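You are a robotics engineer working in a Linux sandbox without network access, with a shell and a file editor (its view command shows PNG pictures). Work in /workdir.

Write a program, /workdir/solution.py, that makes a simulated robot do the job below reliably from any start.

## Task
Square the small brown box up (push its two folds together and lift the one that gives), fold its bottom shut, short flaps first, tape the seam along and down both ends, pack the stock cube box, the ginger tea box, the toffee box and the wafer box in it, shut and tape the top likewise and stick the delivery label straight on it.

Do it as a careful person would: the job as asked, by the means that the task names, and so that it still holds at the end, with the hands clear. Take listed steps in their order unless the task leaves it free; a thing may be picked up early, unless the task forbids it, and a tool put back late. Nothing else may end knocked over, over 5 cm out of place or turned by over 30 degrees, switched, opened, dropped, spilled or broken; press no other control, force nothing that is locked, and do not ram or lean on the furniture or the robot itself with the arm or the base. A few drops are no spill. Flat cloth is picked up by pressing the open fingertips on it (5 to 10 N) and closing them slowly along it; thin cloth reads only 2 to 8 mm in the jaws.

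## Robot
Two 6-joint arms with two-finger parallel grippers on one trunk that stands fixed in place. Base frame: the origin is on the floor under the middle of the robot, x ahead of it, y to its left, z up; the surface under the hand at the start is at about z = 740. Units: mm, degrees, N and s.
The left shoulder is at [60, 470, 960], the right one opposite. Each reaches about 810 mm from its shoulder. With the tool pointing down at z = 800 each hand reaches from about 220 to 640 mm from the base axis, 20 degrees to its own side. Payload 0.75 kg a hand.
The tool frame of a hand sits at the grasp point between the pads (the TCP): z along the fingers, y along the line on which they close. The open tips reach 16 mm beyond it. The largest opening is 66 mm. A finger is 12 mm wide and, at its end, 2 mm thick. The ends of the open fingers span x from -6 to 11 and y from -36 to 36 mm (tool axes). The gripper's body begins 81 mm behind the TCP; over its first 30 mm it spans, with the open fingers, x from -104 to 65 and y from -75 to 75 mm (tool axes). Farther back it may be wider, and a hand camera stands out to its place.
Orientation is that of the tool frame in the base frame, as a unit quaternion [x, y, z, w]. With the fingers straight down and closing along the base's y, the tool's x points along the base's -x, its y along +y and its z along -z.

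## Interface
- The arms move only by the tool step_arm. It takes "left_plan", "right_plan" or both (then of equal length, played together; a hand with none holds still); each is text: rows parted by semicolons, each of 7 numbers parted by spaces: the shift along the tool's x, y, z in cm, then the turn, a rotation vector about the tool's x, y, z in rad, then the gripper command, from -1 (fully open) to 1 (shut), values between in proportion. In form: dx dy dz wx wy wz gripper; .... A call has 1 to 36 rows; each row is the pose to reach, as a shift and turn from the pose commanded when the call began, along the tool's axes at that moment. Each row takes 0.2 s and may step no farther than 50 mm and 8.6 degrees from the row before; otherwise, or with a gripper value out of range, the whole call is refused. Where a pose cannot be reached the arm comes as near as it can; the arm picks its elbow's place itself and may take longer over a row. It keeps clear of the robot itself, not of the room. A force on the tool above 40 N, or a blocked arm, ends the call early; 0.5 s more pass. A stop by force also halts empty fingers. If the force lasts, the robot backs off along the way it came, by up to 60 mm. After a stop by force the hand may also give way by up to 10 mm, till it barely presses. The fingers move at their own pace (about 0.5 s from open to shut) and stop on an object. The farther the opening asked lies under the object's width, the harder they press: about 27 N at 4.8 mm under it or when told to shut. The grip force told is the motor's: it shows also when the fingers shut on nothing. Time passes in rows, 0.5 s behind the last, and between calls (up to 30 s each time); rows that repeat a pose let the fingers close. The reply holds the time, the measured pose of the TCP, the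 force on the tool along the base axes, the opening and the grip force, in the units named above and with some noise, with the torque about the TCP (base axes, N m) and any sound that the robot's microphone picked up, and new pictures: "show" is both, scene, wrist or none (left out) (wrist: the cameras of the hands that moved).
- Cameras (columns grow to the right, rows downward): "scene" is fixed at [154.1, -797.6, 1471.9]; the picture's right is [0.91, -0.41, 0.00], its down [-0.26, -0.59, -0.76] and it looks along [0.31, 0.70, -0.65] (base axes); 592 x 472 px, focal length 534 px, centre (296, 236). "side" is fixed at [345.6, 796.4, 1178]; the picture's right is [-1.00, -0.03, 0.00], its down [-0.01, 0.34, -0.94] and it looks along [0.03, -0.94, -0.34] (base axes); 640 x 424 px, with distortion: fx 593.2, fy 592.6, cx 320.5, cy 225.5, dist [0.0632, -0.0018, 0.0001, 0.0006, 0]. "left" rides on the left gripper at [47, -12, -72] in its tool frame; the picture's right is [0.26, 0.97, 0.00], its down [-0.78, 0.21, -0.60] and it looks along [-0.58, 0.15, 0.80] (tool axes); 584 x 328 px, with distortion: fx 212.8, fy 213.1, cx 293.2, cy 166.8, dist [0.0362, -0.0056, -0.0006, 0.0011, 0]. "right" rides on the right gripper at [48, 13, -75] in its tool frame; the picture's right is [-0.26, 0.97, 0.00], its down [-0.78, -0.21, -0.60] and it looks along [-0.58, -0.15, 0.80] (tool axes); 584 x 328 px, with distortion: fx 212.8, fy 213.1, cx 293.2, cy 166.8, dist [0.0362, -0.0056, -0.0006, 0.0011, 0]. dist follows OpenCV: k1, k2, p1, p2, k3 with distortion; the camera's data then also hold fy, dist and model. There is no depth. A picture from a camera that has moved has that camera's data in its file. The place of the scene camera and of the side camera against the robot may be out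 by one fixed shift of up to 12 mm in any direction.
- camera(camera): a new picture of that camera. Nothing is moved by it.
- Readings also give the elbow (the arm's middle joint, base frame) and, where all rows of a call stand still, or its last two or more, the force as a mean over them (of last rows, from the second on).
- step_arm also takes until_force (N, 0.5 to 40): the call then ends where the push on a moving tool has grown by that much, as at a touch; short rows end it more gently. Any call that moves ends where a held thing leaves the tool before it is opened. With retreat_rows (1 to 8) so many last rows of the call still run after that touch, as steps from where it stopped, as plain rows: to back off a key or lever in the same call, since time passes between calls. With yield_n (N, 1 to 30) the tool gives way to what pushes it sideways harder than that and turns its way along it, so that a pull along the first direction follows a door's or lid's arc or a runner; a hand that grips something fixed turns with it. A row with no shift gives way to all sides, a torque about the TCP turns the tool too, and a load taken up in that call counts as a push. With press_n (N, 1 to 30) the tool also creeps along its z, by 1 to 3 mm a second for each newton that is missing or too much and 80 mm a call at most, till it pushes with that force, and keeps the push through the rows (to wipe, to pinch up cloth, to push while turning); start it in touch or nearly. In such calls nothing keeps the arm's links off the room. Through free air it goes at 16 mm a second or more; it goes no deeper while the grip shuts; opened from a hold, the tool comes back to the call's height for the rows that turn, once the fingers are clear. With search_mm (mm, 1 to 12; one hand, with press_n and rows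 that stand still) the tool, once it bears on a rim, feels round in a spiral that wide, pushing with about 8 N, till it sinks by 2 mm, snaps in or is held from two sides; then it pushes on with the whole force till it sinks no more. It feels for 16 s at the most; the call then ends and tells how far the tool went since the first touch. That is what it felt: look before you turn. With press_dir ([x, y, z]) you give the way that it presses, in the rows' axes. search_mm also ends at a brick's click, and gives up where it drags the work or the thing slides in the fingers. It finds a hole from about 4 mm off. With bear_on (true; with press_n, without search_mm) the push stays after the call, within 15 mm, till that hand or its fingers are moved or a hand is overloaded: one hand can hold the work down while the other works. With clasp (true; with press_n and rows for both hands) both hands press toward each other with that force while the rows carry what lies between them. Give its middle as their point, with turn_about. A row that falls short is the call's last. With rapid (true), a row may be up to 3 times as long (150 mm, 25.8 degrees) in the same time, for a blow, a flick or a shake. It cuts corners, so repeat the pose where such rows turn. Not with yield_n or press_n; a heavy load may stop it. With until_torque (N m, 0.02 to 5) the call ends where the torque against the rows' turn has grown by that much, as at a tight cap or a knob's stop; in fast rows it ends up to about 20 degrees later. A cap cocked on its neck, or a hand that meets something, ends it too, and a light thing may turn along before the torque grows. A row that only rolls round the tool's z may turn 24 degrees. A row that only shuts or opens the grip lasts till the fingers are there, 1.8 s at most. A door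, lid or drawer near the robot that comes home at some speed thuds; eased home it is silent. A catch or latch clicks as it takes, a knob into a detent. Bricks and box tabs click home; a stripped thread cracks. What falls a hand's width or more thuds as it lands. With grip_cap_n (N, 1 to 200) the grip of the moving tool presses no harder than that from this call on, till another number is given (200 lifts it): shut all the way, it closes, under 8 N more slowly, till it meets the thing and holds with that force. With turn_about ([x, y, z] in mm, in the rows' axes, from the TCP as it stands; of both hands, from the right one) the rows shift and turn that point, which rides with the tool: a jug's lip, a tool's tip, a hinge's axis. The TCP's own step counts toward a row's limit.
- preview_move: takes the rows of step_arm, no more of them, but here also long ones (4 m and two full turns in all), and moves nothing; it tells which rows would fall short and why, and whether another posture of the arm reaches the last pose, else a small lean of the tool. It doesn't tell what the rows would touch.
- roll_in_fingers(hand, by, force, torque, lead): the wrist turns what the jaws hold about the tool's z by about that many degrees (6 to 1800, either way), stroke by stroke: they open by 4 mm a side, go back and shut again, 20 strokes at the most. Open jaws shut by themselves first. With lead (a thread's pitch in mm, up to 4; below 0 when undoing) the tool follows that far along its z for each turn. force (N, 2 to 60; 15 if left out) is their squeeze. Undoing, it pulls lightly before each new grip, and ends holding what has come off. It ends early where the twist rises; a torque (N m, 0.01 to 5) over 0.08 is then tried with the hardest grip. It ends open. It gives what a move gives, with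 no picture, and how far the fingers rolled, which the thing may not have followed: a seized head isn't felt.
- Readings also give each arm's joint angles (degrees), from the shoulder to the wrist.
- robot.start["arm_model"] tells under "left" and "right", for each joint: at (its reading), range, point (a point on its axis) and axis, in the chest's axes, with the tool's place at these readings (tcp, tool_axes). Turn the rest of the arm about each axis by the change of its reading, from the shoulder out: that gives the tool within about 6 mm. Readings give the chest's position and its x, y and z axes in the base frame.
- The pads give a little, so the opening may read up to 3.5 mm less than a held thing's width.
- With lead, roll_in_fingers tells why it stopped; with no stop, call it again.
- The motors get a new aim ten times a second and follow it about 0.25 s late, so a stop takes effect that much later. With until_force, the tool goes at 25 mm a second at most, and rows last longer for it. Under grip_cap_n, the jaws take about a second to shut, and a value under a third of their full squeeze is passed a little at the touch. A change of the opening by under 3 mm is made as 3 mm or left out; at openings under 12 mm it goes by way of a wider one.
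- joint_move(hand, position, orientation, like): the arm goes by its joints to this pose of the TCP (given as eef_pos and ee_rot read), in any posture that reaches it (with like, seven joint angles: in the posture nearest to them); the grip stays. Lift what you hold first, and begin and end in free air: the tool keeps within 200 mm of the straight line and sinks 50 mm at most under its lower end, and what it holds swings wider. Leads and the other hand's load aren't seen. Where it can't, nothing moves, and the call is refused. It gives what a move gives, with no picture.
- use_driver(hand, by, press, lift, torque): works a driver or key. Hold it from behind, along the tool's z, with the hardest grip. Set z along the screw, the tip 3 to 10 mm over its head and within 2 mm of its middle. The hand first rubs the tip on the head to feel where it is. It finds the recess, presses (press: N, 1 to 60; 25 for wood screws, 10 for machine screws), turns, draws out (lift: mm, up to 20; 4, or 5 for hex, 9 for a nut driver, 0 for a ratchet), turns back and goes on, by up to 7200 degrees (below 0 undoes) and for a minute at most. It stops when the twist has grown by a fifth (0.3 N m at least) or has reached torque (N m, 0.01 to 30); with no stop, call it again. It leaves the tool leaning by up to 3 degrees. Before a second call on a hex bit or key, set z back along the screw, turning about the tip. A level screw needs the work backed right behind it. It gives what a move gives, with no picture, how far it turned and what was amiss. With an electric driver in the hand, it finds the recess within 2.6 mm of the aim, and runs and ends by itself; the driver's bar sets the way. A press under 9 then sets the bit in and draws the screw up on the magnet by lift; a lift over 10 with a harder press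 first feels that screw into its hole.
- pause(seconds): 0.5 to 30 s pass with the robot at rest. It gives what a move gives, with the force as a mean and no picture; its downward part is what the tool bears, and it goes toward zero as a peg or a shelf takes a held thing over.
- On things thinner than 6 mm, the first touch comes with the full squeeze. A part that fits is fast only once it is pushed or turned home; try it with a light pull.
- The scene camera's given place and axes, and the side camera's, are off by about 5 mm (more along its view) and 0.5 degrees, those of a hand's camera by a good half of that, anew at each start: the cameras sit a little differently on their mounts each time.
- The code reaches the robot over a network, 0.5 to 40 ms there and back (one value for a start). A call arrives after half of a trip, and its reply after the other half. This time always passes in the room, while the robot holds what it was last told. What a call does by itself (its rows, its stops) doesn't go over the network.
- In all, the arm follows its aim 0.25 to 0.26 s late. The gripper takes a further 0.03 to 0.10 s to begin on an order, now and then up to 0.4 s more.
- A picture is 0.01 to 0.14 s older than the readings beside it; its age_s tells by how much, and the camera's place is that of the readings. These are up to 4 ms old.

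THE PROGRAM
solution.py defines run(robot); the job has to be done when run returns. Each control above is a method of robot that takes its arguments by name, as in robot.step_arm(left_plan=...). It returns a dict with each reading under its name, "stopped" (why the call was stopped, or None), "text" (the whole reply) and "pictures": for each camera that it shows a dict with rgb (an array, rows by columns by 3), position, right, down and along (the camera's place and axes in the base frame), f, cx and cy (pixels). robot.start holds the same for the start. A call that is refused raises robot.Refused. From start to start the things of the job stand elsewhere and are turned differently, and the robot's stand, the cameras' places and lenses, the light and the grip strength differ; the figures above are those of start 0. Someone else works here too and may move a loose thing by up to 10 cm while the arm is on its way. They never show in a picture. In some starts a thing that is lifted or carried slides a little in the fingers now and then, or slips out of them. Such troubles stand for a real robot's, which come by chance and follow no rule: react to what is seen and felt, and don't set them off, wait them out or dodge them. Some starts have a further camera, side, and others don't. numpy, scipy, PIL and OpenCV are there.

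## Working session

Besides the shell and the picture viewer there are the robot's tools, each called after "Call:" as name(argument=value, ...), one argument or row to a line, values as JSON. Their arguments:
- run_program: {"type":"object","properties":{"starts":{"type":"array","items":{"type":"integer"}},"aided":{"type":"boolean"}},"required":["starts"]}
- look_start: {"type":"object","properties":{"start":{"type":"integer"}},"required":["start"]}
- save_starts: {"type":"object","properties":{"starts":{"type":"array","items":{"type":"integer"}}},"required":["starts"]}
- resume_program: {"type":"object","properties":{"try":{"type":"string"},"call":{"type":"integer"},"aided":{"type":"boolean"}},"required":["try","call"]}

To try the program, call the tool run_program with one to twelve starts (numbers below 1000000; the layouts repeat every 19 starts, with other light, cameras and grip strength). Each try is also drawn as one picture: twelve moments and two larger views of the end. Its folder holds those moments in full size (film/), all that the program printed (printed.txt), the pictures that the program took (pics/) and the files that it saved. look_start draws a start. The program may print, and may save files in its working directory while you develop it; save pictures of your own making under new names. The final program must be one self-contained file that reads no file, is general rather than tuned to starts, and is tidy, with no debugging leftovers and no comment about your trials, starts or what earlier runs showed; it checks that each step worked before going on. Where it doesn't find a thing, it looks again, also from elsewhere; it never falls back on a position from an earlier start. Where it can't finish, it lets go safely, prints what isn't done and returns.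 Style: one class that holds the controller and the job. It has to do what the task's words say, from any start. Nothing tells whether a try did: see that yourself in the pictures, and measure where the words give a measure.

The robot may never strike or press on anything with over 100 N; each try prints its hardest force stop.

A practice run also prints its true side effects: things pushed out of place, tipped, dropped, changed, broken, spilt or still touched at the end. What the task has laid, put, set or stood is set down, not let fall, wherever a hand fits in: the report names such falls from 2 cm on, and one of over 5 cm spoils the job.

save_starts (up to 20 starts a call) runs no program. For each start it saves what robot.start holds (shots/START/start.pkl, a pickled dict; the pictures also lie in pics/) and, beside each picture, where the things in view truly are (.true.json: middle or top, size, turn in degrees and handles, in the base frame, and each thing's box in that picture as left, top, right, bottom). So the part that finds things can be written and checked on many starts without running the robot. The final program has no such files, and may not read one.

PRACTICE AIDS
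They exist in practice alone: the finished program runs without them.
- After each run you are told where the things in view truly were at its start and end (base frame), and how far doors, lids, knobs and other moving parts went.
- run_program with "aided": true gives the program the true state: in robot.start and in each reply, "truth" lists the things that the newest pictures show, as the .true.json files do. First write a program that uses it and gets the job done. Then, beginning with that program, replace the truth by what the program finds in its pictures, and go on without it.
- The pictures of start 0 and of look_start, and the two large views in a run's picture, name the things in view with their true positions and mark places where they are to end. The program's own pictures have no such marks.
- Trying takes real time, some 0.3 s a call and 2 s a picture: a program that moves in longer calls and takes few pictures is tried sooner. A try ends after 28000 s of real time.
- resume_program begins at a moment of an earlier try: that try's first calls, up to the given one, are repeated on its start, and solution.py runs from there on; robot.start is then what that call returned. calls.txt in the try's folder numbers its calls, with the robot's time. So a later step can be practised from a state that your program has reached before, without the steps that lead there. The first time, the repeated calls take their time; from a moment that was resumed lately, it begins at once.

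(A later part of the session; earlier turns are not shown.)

```bash
cd /workdir && sed -n 262,320p src/g_job.py; cat src/b_ways.py
```

```text
    def fold_in(self):
        """Folds the short upper flaps, and the left one over them so that it keeps them down."""
        lowest = self.known[self.stance][[4 + LEFT, 4 + RIGHT]].min()
        if lowest < -12:
            self.bend_long_flaps(partial(raising, start=lowest), 5)
        self.slide(self.bench - CREEP * (self.known[self.stance][3] > 5))
        self.park('left')
        for flap in (NEAR, FAR, NEAR, FAR):
            if self.known[self.stance][4 + flap] < 52:
                way = self.fold(flap, 0)
                self.move({'right': [way[-3], shifted(way[-3], 100 * UP)]})
                self.note_flaps({flap: 68})
                self.see('right', self.stance, otherwise={flap: 10})
        if self.known[self.stance][[4 + NEAR, 4 + FAR]].min() < 45:
            raise Trouble('the short flaps do not stay folded')
        self.slide(self.bench, 18 if self.course(self.stance, self.known[self.stance], gun_grip(11))[1] > 3 else 9)
        fold, _ = self.choose('left', partial(folding_left, self.box(), self.crease(LEFT)),
                              [(0, 0, 0), (5, -10, 7), (10, -20, 14), (15, -30, 20)], ('box',), OPEN)
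        hold = holding_short(self.box())
        self.together({'left': fold, 'right': hold}, (OPEN, OPEN))
        self.move({'right': hold[1]})
        self.move({'right': hold[2:]}, mm=6, deg=3)
        self.move({'left': fold[1]}, mm=15)
        self.move({'left': fold[2:6]}, mm=7)
        self.move({'right': [shifted(hold[3], 30 * UP), back(shifted(hold[3], 30 * UP), 100)]})
        self.move({'left': fold[6]}, mm=7)
        jammed = self.pressing('left', -UP) > 24
        self.move({'left': fold[11 if jammed else 7:]}, mm=7 if jammed else 10)
        self.move({'left': shifted(fold[-1], [-30, 190, 30])})
        if jammed:
            raise Trouble('the long flap has jammed on a short one')
        self.note_flaps({NEAR: 85, FAR: 85, LEFT: 43})
        self.see('right', self.stance)

    def shut(self):
        """Folds the upper flaps as far as they are still open, and leaves the left hand holding them down."""
        if self.known[self.stance][4 + LEFT] < 30:
            self.fold_in()
        standing = self.known[self.stance][4 + RIGHT] < 75
        if standing:
            self.fold(RIGHT, -55)
            self.note_flaps({RIGHT: 90})
            self.busy = {'right'}
        hold, _ = self.closing(self.box(), self.crease(LEFT))
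        self.opening['left'] = OPEN
        self.reach('left', hold, ('box',))
        self.move({'left': hold[1:]}, mm=7)
        if standing:
            self.move({'right': shifted(self.aim('right'), self.box()[:3, :3] @ [0, -60, 100])})
        self.busy = {'left'}
        self.note_flaps(dict.fromkeys(range(4), 90))
        if self.pressing('left', -UP) < 20 or all(self.see('right', self.stance, otherwise={RIGHT: angle})[4 + RIGHT] < 70
                                                  for angle in (45, 90)):
            raise Trouble('the long flaps are not down')

    def see_gun(self):
        """Finds how the gun sits between the jaws: roughly by its colours, then by its edges."""
        def gun(s):

# ------------------------------------------------------------------ how the hands do each thing

def descent(T):
    return [shifted(T, 110 * UP), shifted(T, 42 * UP), T]


def goods_grip(half, pitch, roll, side):
    """A grip across one of the goods, in its frame. If it is rolled, the lower fingertip nudges it first."""
    R = rot(EX, roll) @ axes(lean(side * EX, pitch), x=side * EX)
    return tip([-side * np.clip(pitch, -9, 9), 8 * sin(roll), max(half[2] - 18, 33 * abs(sin(roll)) + 2 - half[2])], R)


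def goods_picking(solid, *grip):
    T = solid[0] @ goods_grip(solid[1], *grip)
    above = shifted(back(T, 80), 30 * UP)
    return [above, back(T, 42), T, T, shifted(T, 25 * UP), above]


def gun_grip(slant):
    return tip([slant / 2 - 42.5, -18, -18], axes(lean(EX, slant), y=-EY))


def gun_drawing(x, place, turn):
    grip = gun_grip(0) @ pose(R=rot(UP, turn))
    return [*descent(lying(x, GUN_HEIGHT) @ grip), lying(place, GUN_HEIGHT) @ grip]


def gun_picking(x, slant, aside, turn, nearer):
    """The gun is gripped, drawn nearer and round, and rolled up on its sole: lifted as it lies, it would tip."""
    G, grip = lying(x + [-nearer, 0, turn], GUN_HEIGHT), gun_grip(slant)
    way = [G @ about([148, -57, -29], rot(UP, -aside) @ EY, a) @ grip for a in (0, 17, 34, 51, 68)]
    lifted = about(way[-1][:3, 3], rot(UP, x[2] + turn - aside) @ EY, 10) @ way[-1]
    return [*descent(lying(x, GUN_HEIGHT) @ grip), lying(x, GUN_HEIGHT) @ grip, *way, shifted(lifted, 60 * UP)]


def dragging(x, along, pull, turn):
    """The shut right hand presses on the flat carton, so far along from its middle, and draws it over the table."""
    return [tip(apply(lying(x), [along, 0, z]) + share * pull, rot(UP, turn) @ axes(lean(EX, 6), x=EY))
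            for share, z in ((0, 55), (0, 14), (1, 14), (1, 55))]


def dragged(x, along, pull):
    """Where that leaves the carton, which trails behind the finger, less so from its left end."""
    turned = x[2] + math.degrees(pull @ lying(x)[:3, 1] * max(along, along / 2) / (along ** 2 + 110 ** 2))
    return np.r_[(apply(lying(x), along * EX) + pull - rot(UP, turned) @ EX * along)[:2], turned]


def squaring_stop(x, heel, slant, side):
    """The shut left hand at the flat carton's left fold: above, down on the table, following the rising wall, off."""
    F = lying(x) @ pose([-185, 0, 0])
    steps = [(-14, 55, slant), (-11, -2, slant), (-5, 8, slant), (26, 14, 36), (45, 27, 43), (14, 32, 43), (-75, 125, 43)]
    return [F @ tip([u, 0, z], rot(EX, heel) @ axes(lean(EX, a), x=side * EY)) for u, z, a in steps]


def squaring_lift(x, slant, y, side):
    """The open right hand pushes the right fold and lifts it, then both tips bend the tube past square.

    The carton only buckles open if it is pushed right at the crease: one tip lies on it and so sets the height of the other.
    """
    def arc(angle, pivot, radius, height=0.0):
        return pivot + radius * cos(angle), height + (radius - height) * sin(angle)
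    steps = [(383, 70), (383, 3.5), (358, 3.5), *[arc(a, 209, 150, 3.5) for a in (6, 12, 20)], arc(30, 207, 150, 3.5),
             arc(45, 211, 150, 3.5), arc(60, 211, 150, 3.5), arc(75, 242, 148), arc(90, 268, 146), arc(90, 270, 142),
             arc(105, 272, 139), arc(120, 274, 140), arc(135, 276, 142),
             *[arc(a, 275, 152) for a in (125, 113, 101, 90)], (300, 160), (320, 215)]
    F = lying(x) @ pose([-191, 0, 0])
    return [F @ tip([u, y, z], axes(lean(-EX, slant if k < 7 else 6), y=side * EX), 33 * side) for k, (u, z) in enumerate(steps)]


def squared(x):
    """The tube that squaring makes of a flat carton."""
    return np.r_[apply(lying(x), [4, 0, 0])[:2], x[2] + 90, 13, np.zeros(4)]


def standing_up(x, B, along, slant, side):
    """A pinch on the upper one of the tube's bottom flaps, and the way that stands the tube at B by it."""
    L, flap = box_pose('tube', x), hinge(RIGHT, 0, x[3]) @ pose([0, along, 30])
    lifting, hanging = (flap @ pose(R=rot(EY, a)) @ tip([0, 0, 0], axes(lean(-EY, slant), y=side * EX)) for a in (-18, 0))
    way = [(L, 880, 0), (between(L, B, .4), 935, .5), (B, 925, 1), (B, B[2, 3], 1)]
    way = [pose([*T[:2, 3], z], T[:3, :3]) @ between(lifting, hanging, share) for T, z, share in way]
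    return [back(L @ lifting, 65), L @ lifting, *way, back(way[-1], 80)]


def folding(B, crease, along, short, side, slant):
    """The shut hand folds a flap by bearing on its edge with the fingers' flank; a short one far past level."""
    steps = [(a, 36, sink, 77) for a, sink in ((-3, -40), (-3, -4), (3, 8), (15, 8), (30, 6), (45, 5), (60, 4))]
    steps += [(76, 18, 3, 76)] + ([(92, 5, 2, 72), (112, 5, 2, 68), (130, 5, 2, 66)] if short else [(91, -15, 8, 74)])
    poses = []
    for angle, tilt, sink, radius in steps:
        point = rot(EY, angle) @ [0, along, radius] - rot(EY, max(angle, tilt + 23)) @ [4.5, 0, 22] - sink * UP
        poses.append(B @ crease @ tip(point, rot(EY, tilt) @ axes(lean(EY, slant), y=side * EX)))
    return poses


def folding_left(B, crease, along, turn):
    """The open left hand, nearly level, folds the left flap by its edge and draws back."""
    steps = [(-4, 4, -35), (-4, 4, -4), (0, 5, 8), (15, 11, 9), (30, 16, 7), (45, 19, 6), (60, 23, 5), (76, 27, 4),
             (92, 31, 4), (76, 27, 4), (60, 23, 5), (50, 20, -20), (25, 30, -55)]
    return [B @ crease @ pose(rot(EY, a) @ [0, along, 76] - sink * UP, rot(UP, turn) @ axes(lean(EX, 90 - pitch), x=UP))
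            @ pose([13.5, 0, 6]) for a, pitch, sink in steps]


def holding_short(B):
    """The open right hand holds both short flaps down: a tip on the far one, a flank on the near one.

    It comes down heeled over, so that its body passes inside the right flap.
    """
    return [B @ tip([x, -36, z], rot(EX, -heel) @ axes(lean(EX, 25), x=EY), 33)
            for x, z, heel in ((52, 170, 4), (52, 80, 8), (48, 42, 8), (48, 42, 0))]


def holding_long(B, crease, side, turn):
    """The open left hand closes the left flap and ends with a fingertip on each long flap."""
    R = rot(UP, turn) @ axes(lean(-EY, 48), y=side * EX)
    return [B @ tip(apply(crease, rot(EY, a) @ [-3, 5, radius]) + z * UP, R, 33 * side)
            for a, radius, z in ((36, 56, 45), (36, 56, 2), (60, 56, -2), (75, 56, -5), (90, 56, -22), (90, 53, -38))]


def holding_aside(start, B, turn):
    """The left hand leaves the seam to the gun and holds the box beside it."""
    R = rot(UP, turn) @ axes(lean(-EY, 55), y=np.sign(start[:3, 1] @ B[:3, 0]) * EX)
    return [start, shifted(start, 50 * UP)] + [B @ tip([40 - turn, 59 + turn / 8, TOP + z], R) for z in (25, -38)]


def taping(B, x, z, slope, askew=0, heel=0):
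    """The gun's pose with its roller at x, z on the seam and its length sloping by so many degrees."""
    R = rot(EX, -heel) @ axes(-EY, x=EX * cos(slope) - UP * sin(slope)) @ rot(EY, askew)
    return B @ pose([x, 1, z] - R @ ROLLER, R)


def taping_steps(stance, grip):
    """The roller's steps: to the far end, up it, over the edge, along the seam, round, down the near end, cutting, off.

    The jaws bear little twist, so on each end the gun points at the wall as nearly as table and stand allow.
    """
    askew = max(0, math.degrees(math.asin(grip[0, 2])) - 7)
    first, last = ((5, 0, 0), (7, 0, 0)) if stance == 'inverted' else ((11, 0, 12), (17, 0, 14))
    return dict(come=[(136, 70, 146), (134, 20, 150)], up=[(131, 20, 150), (111, 20, 150), (111, 58, 157)],
                over=[(112, 86, 140), (105, 80, 108)], start=[(104, 77, 100), (104, 51, 94), (56, 51, 94)], along=[(-92, 51, 94)],
                round=[(-108, 58, 94, askew / 2), *[(-128, 66, a, askew) for a in (84, 70, 56)], (-127, 65, 28), (-129, 62, *first)],
                down=[(-129, 53, *first), (-108, 53, *first), (-108, 20, *last)], cut=[(-113, 14, 44), (-112, 5, 56, askew / 3)],
                off=[(-141, 7, 56, askew / 3), (-150, 50, 56, askew / 3)])


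def clasping(hand, B, E, z, along, pitch):
    """An open hand lies against a long wall, its large camera up, and goes with the box from B to E."""
    steps = [(B, 35, 25), (B, 10, 0), (B, -2, 0), (pose(E[:3, 3], between(B, E, .3)[:3, :3]), -2, 0), (E, -2, 0), (E, 14, 0),
             (E, 34, 60)]
    return [F @ tip([along, SIDE[hand] * (78.5 + away), z + up], axes(lean(-SIDE[hand] * EY, 90 - pitch), x=-UP))
            for F, away, up in steps]


def towing(B, flap, far, slant, side):
    """The right hand pinches a standing long flap and draws the box along its seam by it."""
    grip = B @ flap @ tip([0, 0, 45], axes(lean(EY, slant), y=side * EX))
    end = shifted(grip, far * B[:3, 0])
    return [back(grip, 75), grip, end, back(end, 75)]


def turning_over(hand, B, E, turn, roll):
    """One hand's part in turning the box over from B to E: the right holds with spread fingers, the shut left is a pivot."""
    def at(F, angle, away):
        point, inward = [0, SIDE[hand] * (78.5 + away), -22], -SIDE[hand] * EY
        R = axes(lean(inward, 90 - 9 * cos(angle)), x=rot(EY, -turn * roll) @ UP) if hand == 'right' else \
            rot(EY, -turn * angle) @ axes(lean(inward, 82), x=rot(EY, turn * (angle - roll)) @ -UP)
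        return F @ pose(R=rot(EY, turn * angle)) @ tip(point, R)
    high = [pose([*between(B, E, .5)[:2, 3], 942], between(B, E, .6 + k / 30)[:3, :3]) for k in range(13)]
    return [at(B, 0, away) for away in (28, 8, -6.5)] + [at(F, 15 * k, -6.5) for k, F in enumerate(high)] \
        + [at(shifted(E, z * UP), 180, away) for z, away in ((20, -6.5), (0, -6.5), (0, 12), (45, 34))]


def spreading(hand, B, along):
    """An open hand hooks over a long flap and bends it outward."""
    inward = -SIDE[hand] * EY
    return [B @ tip(apply(hinge(2 - SIDE[hand], a), [0, 0, 77]) + along * EX + 14 * lean(inward, 68) + 6 * lean(inward, 158) + z * UP,
                    axes(lean(inward, 50), x=-UP))
            for a, z in ((0, 40), (0, 4), (-3, -6), (-20, -6), (-40, -4), (-58, -3), (-35, 5), (-20, 50))]


def raising(hand, B, along, start):
    """An open hand pushes a long flap that leans outward by start nearly upright: farther, it would bar the short ones."""
    R = axes(lean(-SIDE[hand] * EY, 70 - abs(along) / 2), x=-UP)
    return [B @ tip(apply(hinge(2 - SIDE[hand], a), [-away, 0, 55]) + along * EX, R)
            for a, away in ((start - 5, 30), (start, 4), (-8, 4), (9, 4), (-12, 35))]


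def packing(B, half, column, row, tilt):
    """The pose of one of the goods as it touches the box's floor, tipped on its inner edge."""
    edge = pose([52.5 * column, row * (68 - 2 * half[1]), -45], rot(EX, row * tilt))
    return B @ edge @ pose([0, row * half[1], half[2]])


def label_grip(turn, side):
    """The pinch on the label's free end, in the label's frame."""
    return tip([-43, 0, 0], rot(UP, turn) @ axes(lean(EX, 72), y=side * UP))


def peeling(L, grip):
    return [L @ shifted(grip, d) for d in ([-45, 0, 2], [0, 0, 0], [-15, 0, 12], [-50, 0, 30], [-110, 0, 70], [-110, 0, 120])]


def laying(L, grip):
    """The drooping label is drawn backward onto its place; then the open fingers rise and leave it."""
    def at(x, z, pitch):
        return L @ pose([x, 0, z]) @ about([-43, 0, 0], EY, pitch) @ grip
    return [at(16, 95, 12), at(10, 45, 16), at(0, 9, 24), at(0, 13, 24), back(at(0, 13, 24), 22),
            shifted(back(at(0, 13, 24), 100), 100 * EY)]


def dabbing(L, spots, side):
    return [L @ tip([x, 0, z], axes(lean(-EX, 15), y=side * EY)) for x in spots for z in (28, -6, 28)][:-1]
```

```bash
cd /workdir && cat src/c_ctrl.py src/f_carry.py
```

```text
BEST, GOOD, WORST = 27, 8, -25
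PACKING_GRIPS = [(pitch / 4 - 2, pitch, 0, side) for pitch in (8, 15) for side in (1, -1)]
SHIFTING_GRIPS = [(abs(pitch) / 8 + abs(roll) / 1.5, pitch, roll, side) for pitch in (0, 12, -12, 24, -24, 36)
                  for roll in (0, 9, -9, 17, -17, 23, -23, 28, -28) for side in (1, -1)]


def least(merits):
    """The least of some merits; once one is hopeless, the rest are not worked out."""
    found = BEST
    for merit in merits:
        found = min(found, merit)
        if found < WORST:
            break
    return found


def crossing(a, b):
    """The corners of a joint path from a to b. Where the wrist comes straight, no other joint moves."""
    if a[4] * b[4] >= 0:
        return [a, b]
    straight = a + (b - a) * a[4] / (a[4] - b[4])
    return [a, *[straight + np.sign(a[4]) * bend * np.eye(6)[4] for bend in (.16, .035, -.095, -.16)], b]


class Trouble(Exception):
    """A step could not be done."""


class Packer:
    """The two arms, what is known of the table, and the job."""

    def __init__(self, robot):
        self.robot = robot
        self.reading = robot.start
        self.random = np.random.default_rng(0)
        # Calibration: joint offsets, shift of the arm's base, pose of the camera on the hand.
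        self.offset = {h: np.zeros(6) for h in SIDE}
        self.base = {h: np.zeros(3) for h in SIDE}
        self.mount = dict(MOUNT)
        self.cast = {}
        # Control: wanted joint readings, their last direction, a correction, and the pose last commanded.
        self.wanted = {h: self.joints(h) for h in SIDE}
        self.way = {h: np.zeros(6) for h in SIDE}
        self.trim = {h: np.zeros(6) for h in SIDE}
        self.load = {h: np.zeros(4) for h in SIDE}
        self.command = {h: forward(h, q - lag(h, q, 0, self.load[h])) for h, q in self.wanted.items()}
        self.opening = {h: OPEN for h in SIDE}
        self.adrift = set()
        # The room: each thing's numbers and blocks, balls round what each hand holds, and the hands that are at work.
        self.known = {}
        self.stance = 'flat'
        self.table = None
        self.solids = {'stand': [block(pose(), [-200, -800, 700], [STAND, 800, 836])],
                       'shoulders': [block(pose(p), [-90, -90, -150], [ahead, 90, top])
                                     for p in SHOULDER.values() for ahead, top in ((80, 50), (108, -70))]}
        self.held = {h: np.zeros((0, 4)) for h in SIDE}
        self.holding = {}
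        self.busy = set()
        self.heard = ''
        # The job: where the box is shut and filled and the gun belongs, how gun and label are held, what is packed or has fallen.
        self.bench = self.filling = self.gun_home = self.grip = self.pinch = None
        self.packed = {}
        self.dropped = set()
        self.setbacks = 0

    # -------------------------------------------------------------- where the arms are

    def joints(self, hand):
        return np.radians(np.delete(self.reading[hand + '_joint angles'], 2))

    def tool(self, hand, q):
        return shifted(forward(hand, q + self.offset[hand]), self.base[hand])

    def at(self, hand):
        return self.tool(hand, self.joints(hand))

    def aim(self, hand):
        return self.tool(hand, self.wanted[hand])

    def pressing(self, hand, direction):
        """How far a hand is held back from its aim: about 2 mm for each newton."""
        return (self.aim(hand) - self.at(hand))[:3, 3] @ direction

    def postures(self, hand, T):
        found = [q - self.offset[hand] for q in inverse(hand, shifted(T, -self.base[hand]))]
        return [q for q in found if (q > JOINT_LOW).all() and (q < JOINT_HIGH).all()]

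    def balls(self, hand, path, opening=None, held=None):
        """Centres (postures x balls x 3) and radii of the balls round an arm, its hand and its load."""
        if opening is None:
            opening = self.reading[hand + '_width'] if hand in self.holding else self.opening[hand]
        points, _, R = chain(hand, np.atleast_2d(path) + self.offset[hand])
        points = points + self.base[hand]
        local = np.vstack([hand_balls(hand, opening), self.held[hand] if held is None else held])
        share = np.linspace(.15, 1, 6)[:, None]
        fore = points[:, 4:5] + share * (points[:, 2:3] - points[:, 4:5])
        centres = points[:, 5:6] + local[:, :3] @ R.transpose(0, 2, 1)
        return np.concatenate([centres, fore], 1), np.r_[local[:, 3], [36] * 6]

    def obstacles(self, ignore=()):
        return [solid for name in self.solids if name not in ignore for solid in self.solids[name]]

    def arm_gap(self, hand, path):
        """For each posture, the distance to the other arm."""
        (centres, radii), (theirs, sizes) = self.balls(hand, path), self.balls(OTHER[hand], self.wanted[OTHER[hand]])
        square = (centres ** 2).sum(-1)[..., None] + (theirs[0] ** 2).sum(-1) - 2 * centres @ theirs[0].T
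        return ((np.sqrt(np.maximum(square, 0)) - sizes).min(-1) - radii).min(1)

    def clearance(self, hand, path, ignore=(), opening=None, held=None):
        """For each posture, the least distance to the table, the things on it and the other arm."""
        centres, radii = self.balls(hand, path, opening, held)
        room = np.full(centres.shape[:2], 999.0) if 'table' in ignore else centres[..., 2] - TABLE
        for solid in self.obstacles(ignore):
            room = np.minimum(room, block_distance(centres, solid))
        room = (room - radii).min(1)
        return room if 'arm' in ignore else np.minimum(room, self.arm_gap(hand, path) - 15)

    # -------------------------------------------------------------- planning

    def follow(self, hand, q, poses, counts):
        """The joint path from q along straight lines through poses, or None if the arm cannot follow."""
        path, start = [q], self.tool(hand, q)
        for T, count in zip(poses, counts):
            done, step = 0.0, 1 / count
            while done < 1 - 1e-9:
                found = self.postures(hand, between(start, T, min(1, done + step)))
                found = [f for f in found if np.abs(f - path[-1]).max() < .25]
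                if found:
                    path.append(found[0])
                    done, step = done + step, min(2 * step, 1 / count)
                elif step * count > .2:
                    step /= 2
                else:
                    return None
            start = T

    @staticmethod
    def counts(start, poses, mm, deg):
        steps = [apart(A, B) for A, B in zip([start] + poses, poses)]
        return [max(1, math.ceil(max(far / mm, turn / deg))) for far, turn in steps]

    def ways(self, hand, poses):
        """The joint paths, one for each posture of the wrist that can do it, through these poses."""
        counts = self.counts(poses[0], poses[1:], 30, 7)
        paths = [self.follow(hand, q, poses[1:], counts) for q in self.postures(hand, poses[0])]
        return [p for p in paths if p is not None]

    @staticmethod
    def ease(path):
        """Degrees to spare along a path: to the joint ends, a stretched elbow and a straight wrist."""
        return math.degrees(min((path - JOINT_LOW).min(), (JOINT_HIGH - path).min(), path[:, 2].min() - .4,
                                np.abs(path[:, 4]).min() + .05))

    def rate(self, hand, poses, ignore=(), opening=None, held=None, load=None):
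        """The merit (BEST at most) of the best joint path through poses, and that path."""
        best = (-999, None)
        for path in self.ways(hand, poses):
            spare = STRENGTH - burden(hand, path, self.load[hand] if load is None else load)[:, 1].max()
            ease, room = min(self.ease(path), 10 * spare), self.clearance(hand, path, (*ignore, 'arm'), opening, held).min()
            merit = min(ease, 15) + min(room, 12) + 4 * min(ease - 4, 0) + 4 * min(room - 1, 0)
            merit -= .3 * np.abs(path[0] - self.wanted[hand]).sum()
            best = max(best, (merit, path), key=lambda r: r[0])
        return best

    @staticmethod
    def best(options, merit):
        """Of options (cost, ...), the one whose merit less its cost is greatest, without its cost; and its merit."""
        score, found = -9999, (None, -999)
        for cost, *option in sorted(options, key=lambda o: o[0]):
            if score >= BEST - 2 - cost:
                break
            value = merit(*option)
            if value - cost > score:
                score, found = value - cost, (option, value)
        return found

    def choose(self, hand, script, options, ignore=(), opening=None):
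        """The poses that a script gives for the best of its options, and their merit."""
        option, merit = self.best(options, lambda *o: self.rate(hand, script(*o), ignore, opening)[0])
        return script(*option), merit

    def route(self, hand, start, goal):
        """Corners of a joint path between two postures that keeps clear of everything and spares load and shoulder."""
        ends, scale = np.array([start, goal]), np.array([500, 500, 400, 200, 250, 120])
        at_ends, margin = self.clearance(hand, ends), 22

        def length(a, b):
            return np.linalg.norm((a - b) * scale, axis=-1)

        def lever(path):
            return np.abs(np.cross(self.load[hand][:3], chain(hand, path)[2][:, 2])[:, 1]).max()

        def strain(path):
            return burden(hand, path, self.load[hand])[:, 1].max()

        def free(a, b):
            path = np.vstack([np.linspace(c, d, int(length(c, d) / 12) + 2) for c, d in itertools.pairwise(crossing(a, b))])
            if lever(path) > max(lever(ends) + 1, 16) or strain(path) > max(strain(ends) + .05, STRENGTH - 1):
                return False
            needed = np.minimum((at_ends - 2 + margin / 150 * length(path[:, None], ends)).min(1), margin)
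            return (self.clearance(hand, path) >= needed).all()

        if free(start, goal):
            return [start, goal]
        trees = [[[start]], [[goal]]]
        for attempt in range(1600):
            mine, theirs, margin = trees[attempt % 2], trees[1 - attempt % 2], min(22, 28 - attempt / 70)
            branch = mine[self.random.integers(len(mine))]
            new = branch[-1] + self.random.uniform(0, .4) * (theirs[0][0] - branch[-1])
            new = new + (self.random.normal(size=6) - [0, 1, .5, 0, 0, 0]) * self.random.uniform(20, 110) / scale
            new = np.clip(new, np.maximum(JOINT_LOW, [-1, -.9, .5, -9, -9, -9]), np.minimum(JOINT_HIGH, [1.8, 9, 2.7, 9, 9, 9]))
            if abs(new[4]) < .2 or not free(branch[-1], new):
                continue
            mine.append(branch + [new])
            nearest = min(theirs, key=lambda b: length(b[-1], new) * self.random.uniform(.6, 1))
            if free(new, nearest[-1]):
                corners = (mine[-1] + nearest[::-1])[::1 - 2 * (attempt % 2)]
                short = [0]
                while short[-1] < len(corners) - 1:
                    short.append(next(k for k in range(len(corners) - 1, short[-1], -1)
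                                      if k == short[-1] + 1 or free(corners[short[-1]], corners[k])))
                return [corners[k] for k in short]
        raise Trouble('the %s arm has no free way' % hand)

    # -------------------------------------------------------------- moving

    def call(self, control, **arguments):
        reply = getattr(self.robot, control)(**arguments)
        if 'clock' in reply:
            self.reading = reply
        self.heard += ''.join(line for line in reply['text'].split('\n') if line.startswith('heard'))
        return reply

    def play(self, paths, **options):
        """Plays joint paths of equal length, aiming past sag and friction, and tells whether the arms kept to them.

        After a mere jolt it goes on.
        """
        first = stops = 0
        while first < len(next(iter(paths.values()))):
            plans = {hand + '_plan': self.rows(hand, path[first:first + 36]) for hand, path in paths.items()}
            reply = self.call('step_arm', **plans, **options)
            astray = 'out of reach' in reply['text'] or any(np.abs(self.joints(h) - self.wanted[h]).max() > 1.2 for h in paths)
            if not reply['stopped'] and not astray:
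                first += 36
                continue
            jolt = re.search(r'row (\d+).*(held thing left|passed its limit)', reply['text'])
            first, stops = first + (int(jolt[1]) - 1 if jolt else 0), stops + 1
            harmless = jolt and stops < 3 and all(not self.lost(hand) and apart(self.at(hand), self.tool(hand, path[first]))[0] < 30
                                                  for hand, path in paths.items())
            for hand in paths:
                q = self.wanted[hand] = self.joints(hand)
                self.command[hand] = forward(hand, q - .5 * lag(hand, q, 0, self.load[hand]))
                self.way[hand], self.trim[hand] = np.zeros(6), np.zeros(6)
            for hand in SIDE:
                self.anchor(hand)
            if not reply['stopped']:
                return False
            if not harmless:
                raise Trouble('a move was %s' % reply['stopped'])
        return True

    def anchor(self, hand):
        """Rows build on the last command, which a stop leaves in doubt: this sets it outright, where the robot allows it."""
        aim = self.wanted[hand] + self.trim[hand] - lag(hand, self.wanted[hand], self.way[hand], self.load[hand])
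        T = forward(hand, aim)
        try:
            self.call('joint_move', hand=hand, position=T[:3, 3].tolist(), like=np.insert(np.degrees(aim), 2, 0).tolist(),
                      orientation=Rotation.from_matrix(T[:3, :3]).as_quat().tolist())
            self.command[hand] = T
            self.adrift.discard(hand)
        except self.robot.Refused:
            self.adrift.add(hand)

    def rows(self, hand, path):
        origin, rows = inv(self.command[hand]), []
        for q in path:
            self.way[hand] = np.clip(self.way[hand] + np.degrees(q - self.wanted[hand]) / .1, -1, 1)
            self.wanted[hand] = q
            self.trim[hand] = self.trim[hand] * (self.trim[hand] * self.way[hand] > 0)
            aim = forward(hand, q + self.trim[hand] - lag(hand, q, self.way[hand], self.load[hand]))
            far, turn = apart(self.command[hand], aim)
            self.command[hand] = between(self.command[hand], aim, 1 / max(far / 49, turn / 8.4, 1))
            step = origin @ self.command[hand]
            row = [*step[:3, 3] / 10, *rotvec(step[:3, :3]), 1 if hand in self.holding else 1 - 2 * self.opening[hand] / OPEN]
            rows.append(' '.join('%.6f' % v for v in row))
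        return ';'.join(rows)

    def move(self, targets, mm=24, deg=5, **options):
        """Moves hands along straight lines, each to a pose or through a list of poses, mm and deg a row."""
        targets = {h: [T] if isinstance(T, np.ndarray) else list(T) for h, T in targets.items()}
        counts = np.max([self.counts(self.aim(h), T, mm, deg) for h, T in targets.items()], 0)
        paths = {h: [self.wanted[h]] for h in targets}
        for leg, count in enumerate(counts):
            for count in (count, 2 * count, 4 * count):
                legs = {h: self.follow(h, paths[h][-1], [T[leg]], [count]) for h, T in targets.items()}
                if any(p is None for p in legs.values()):
                    raise Trouble('a move is out of reach')
                if len({len(p) for p in legs.values()}) == 1:
                    break
            for hand, path in legs.items():
                paths[hand] += list(path[1:]) + [path[-1]] * (max(map(len, legs.values())) - len(path))
        if not self.play({h: p[1:] for h, p in paths.items()}, **options):
            raise Trouble('an arm could not follow')

    def travel(self, hand, goal, tries=3):
        """Takes an arm round whatever is in its way to a posture, more slowly if it carries something.

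        With a load that would tip, the wrist changes sides where the forearm is level.
        """
        self.trim[hand], ends, path = np.zeros(6), [self.wanted[hand], goal], []
        if self.load[hand][:3].any() and ends[0][4] * goal[4] < 0:
            ends[1:1] = [np.r_[.3, -.35, 2.15, np.sign(q[3:5]) * [1.57, .2], .5 - 1.57 * np.sign(q[3])] for q in ends]
        stops = [q for a, b in zip(ends[::2], ends[1::2]) for q in self.route(hand, a, b)]
        for a, b in [leg for pair in itertools.pairwise(stops) for leg in itertools.pairwise(crossing(*pair))]:
            poses = [forward(hand, q) for q in np.linspace(a, b, 13)]
            far, turn = 12 * np.max([apart(*pair) for pair in itertools.pairwise(poses)], 0)
            count = math.ceil(max(far / 36, turn / 6.8, np.abs(a - b).max() / .2, .5) / (.65 if hand in self.holding else 1))
            shares = (.3, *range(1, count), count - .3) if np.delete(a - b, 4).any() else ()
            path += [a + (b - a) * k / count for k in (*shares, count)]
        if not self.play({hand: path + [goal]}):
            if tries == 1:
                raise Trouble('the %s arm could not follow' % hand)
            self.travel(hand, goal, tries - 1)
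        elif hand in self.adrift:
            self.anchor(hand)

    def park(self, hand):
        rest = pose([300, 450 * SIDE[hand], 1090], rot(EY, -25) @ DOWN)
        postures = [q for roll in range(0, 360, 45) for q in self.postures(hand, rest @ pose(R=rot(UP, roll)))]
        self.travel(hand, min(postures, key=lambda q: np.abs(q - self.wanted[hand]).sum()))

    def reach(self, hand, poses, ignore=()):
        """Travels to the first of some poses, in the posture from which the rest are best followed."""
        merit, path = self.rate(hand, poses, ignore)
        if merit < WORST:
            raise Trouble('the %s hand cannot get at its work' % hand)
        if OTHER[hand] not in self.busy and self.arm_gap(hand, path).min() < 50:
            self.park(OTHER[hand])
        self.travel(hand, path[0])

    def settle(self, *hands):
        """Makes up for what friction still holds the joints back."""
        for hand in hands:
            error = self.wanted[hand] - self.joints(hand)
            self.trim[hand] = self.trim[hand] + np.where(error * self.way[hand] > 0, error, 0)
        self.play({h: [self.wanted[h]] for h in hands})

    def bear(self, hand, force):
        """Lowers a hand until it bears down with this force, and gives how far. Near its shoulder the arm is stiffer."""
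        step = max(1.2, (np.linalg.norm((self.aim(hand)[:3, 3] - SHOULDER[hand])[:2]) / 300) ** 2)
        for count in range(1, 16):
            self.move({hand: shifted(self.aim(hand), -step * UP)})
            if self.reading[hand + '_contact_force'][2] > force:
                return count * step
        raise Trouble('the %s hand finds nothing to bear on' % hand)

    def jaws(self, hand, opening, rows=2, **options):
        self.opening[hand] = opening
        self.play({hand: [self.wanted[hand]] * rows}, **options)
        return self.reading[hand + '_width']

    # -------------------------------------------------------------- carrying things

    def take(self, hand, name, script, options, width, opening, force):
        """Closes a hand on a thing, the best way that a script gives, and gives the option for that way.

        A way goes down to the grip in three poses; the fourth is where the thing would be put back.
        """
        def plan():
            option, _ = self.best(options, lambda *o: self.rate(hand, script(*o), (name, 'table'), opening)[0])
            self.reach(hand, script(*option), (name, 'table'))
            return option, script(*option)
        for _ in range(5):
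            self.opening[hand], before = opening, self.known[name]
            plan()
            if np.linalg.norm(self.see(hand, name, here=True)[:2] - before[:2]) > 15:
                continue
            self.opening[hand] = opening
            option, way = plan()
            self.move({hand: way[1]}, mm=16)
            self.settle(hand)
            if self.unmoved(hand, name):
                self.move({hand: way[2]}, mm=8)
                if -5 < self.jaws(hand, 0, rows=6, grip_cap_n=force) - width < 9:
                    self.holding[hand] = (name, way, opening, width)
                    del self.solids[name]
                    return option
                self.jaws(hand, opening, grip_cap_n=200)
            self.move({hand: way[1::-1]}, mm=16)
        raise Trouble('the fingers missed the %s' % name)

    def put(self, hand, way, opening, into=None):
        """Sets what a hand holds down at the end of a way, and goes back along it."""
        self.reach(hand, way, ('table',))
        if into and not self.unmoved(hand, into):
            raise Trouble('the box has been moved')
        self.move({hand: way[1:-1]}, mm=14)
        self.settle(hand)
        self.move({hand: way[-1]}, mm=6)
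        self.unload(hand)
        self.jaws(hand, opening, rows=3)
        self.move({hand: way[1::-1] if into else descent(way[-1])[0]}, mm=14, grip_cap_n=200)

    def lost(self, hand):
        return hand in self.holding and self.reading[hand + '_width'] < self.holding[hand][3] - 7

    def unload(self, hand):
        self.load[hand], self.held[hand] = np.zeros(4), np.zeros((0, 4))
        return self.holding.pop(hand)[0]

    def put_back(self, hand):
        name, way, opening, _ = self.holding[hand]
        self.put(hand, way[:2:-1], opening)
        self.note(name, self.known[name] if name in GOODS else self.gun_home)

    def grip_for(self, hand, name, solid, grips):
        """The best of some grips on one of the goods, and its merit."""
        return self.best(grips, lambda *grip: self.rate(hand, goods_picking(solid, *grip), (name, 'table'), OPEN)[0])

    def lift_goods(self, hand, name, grips):
        """Picks up one of the goods, and gives the tool's pose in its frame."""
        def script(*grip):
            return goods_picking(self.solids[name][0], *grip)
        half = self.solids[name][0][1]
        pitch, _, side = self.take(hand, name, script, grips, 2 * half[1] - 1, OPEN, 6)
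        grip = shifted(goods_grip(half, pitch, 0, side), (self.at(hand) - self.aim(hand))[2, 3] * UP)
        self.load[hand] = GOODS_LOAD
        self.held[hand] = np.array([[*apply(inv(grip), [x, 0, 0]), half[2]] for x in (-24, 0, 24)])
        self.move({hand: self.holding[hand][1][4:]}, mm=14)
        return grip

    def handy(self, name, x):
        """The merit of the right hand's grip for packing one of the goods that lies at x."""
        return self.grip_for('right', name, goods_solids(name, x)[0], PACKING_GRIPS)[1]

    def free_spots(self, name):
        spots = [np.r_[x, y, turn, self.known[name][3]] for y in np.arange(-40, self.table[1] - 50, 40)
                 for x in np.arange(max(self.table[0] + 38, 265), 510, 45) for turn in range(-165, 180, 45)]
        return [x for x in spots if gap(goods_solids(name, x)[0], self.obstacles((name,))) > 25]

    def shift_goods(self, name, spots):
        """Sets one of the goods on one of some spots, best where the right hand can take it, and tells whether it could."""
        def spot_for(hand, grip):
            def merit(x):
                way = descent(goods_solids(name, x)[0][0] @ grip)
                found = self.rate(hand, way, (name, 'table'), OPEN, load=GOODS_LOAD)[0]
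                return found if found < WORST else found + np.clip(self.handy(name, x) - 20, -12, 0)
            return self.best([(abs(x[1]) / 100, x) for x in spots], merit)
        solid, = self.solids[name]
        grips = {hand: self.grip_for(hand, name, solid, SHIFTING_GRIPS) for hand in SIDE}
        merits = {hand: merit - abs(roll) / 1.5 + 4 * SIDE[hand] for hand, ((pitch, roll, side), merit) in grips.items()
                  if merit > WORST and spot_for(hand, goods_grip(solid[1], pitch, 0, side))[1] > -12}
        if not merits:
            return False
        hand = max(merits, key=merits.get)
        grip = self.lift_goods(hand, name, SHIFTING_GRIPS)
        (spot,), _ = spot_for(hand, grip)
        self.put(hand, descent(goods_solids(name, spot)[0][0] @ grip), OPEN)
        self.note(name, spot)
        return True

    def choose_both(self, script, options, openings, ignore=()):
        """The ways that a script gives the two hands for the best of its options, and their merit."""
        option, merit = self.best(options, lambda *o: least(self.rate(hand, script(hand, *o), ('box', *ignore), opening)[0]
                                                            for hand, opening in zip(SIDE, openings)))
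        return {hand: script(hand, *option) for hand in SIDE}, merit

    def together(self, ways, openings, ignore=('box',)):
        """Takes both hands to the beginnings of their ways."""
        for hand, opening in zip(SIDE, openings):
            self.opening[hand] = opening
            self.reach(hand, ways[hand], ignore)
            self.busy.add(hand)
        self.busy.clear()

    def both(self, ways, first, last, mm):
        self.move({hand: ways[hand][first:last + 1] for hand in SIDE}, mm=mm, deg=6)
```

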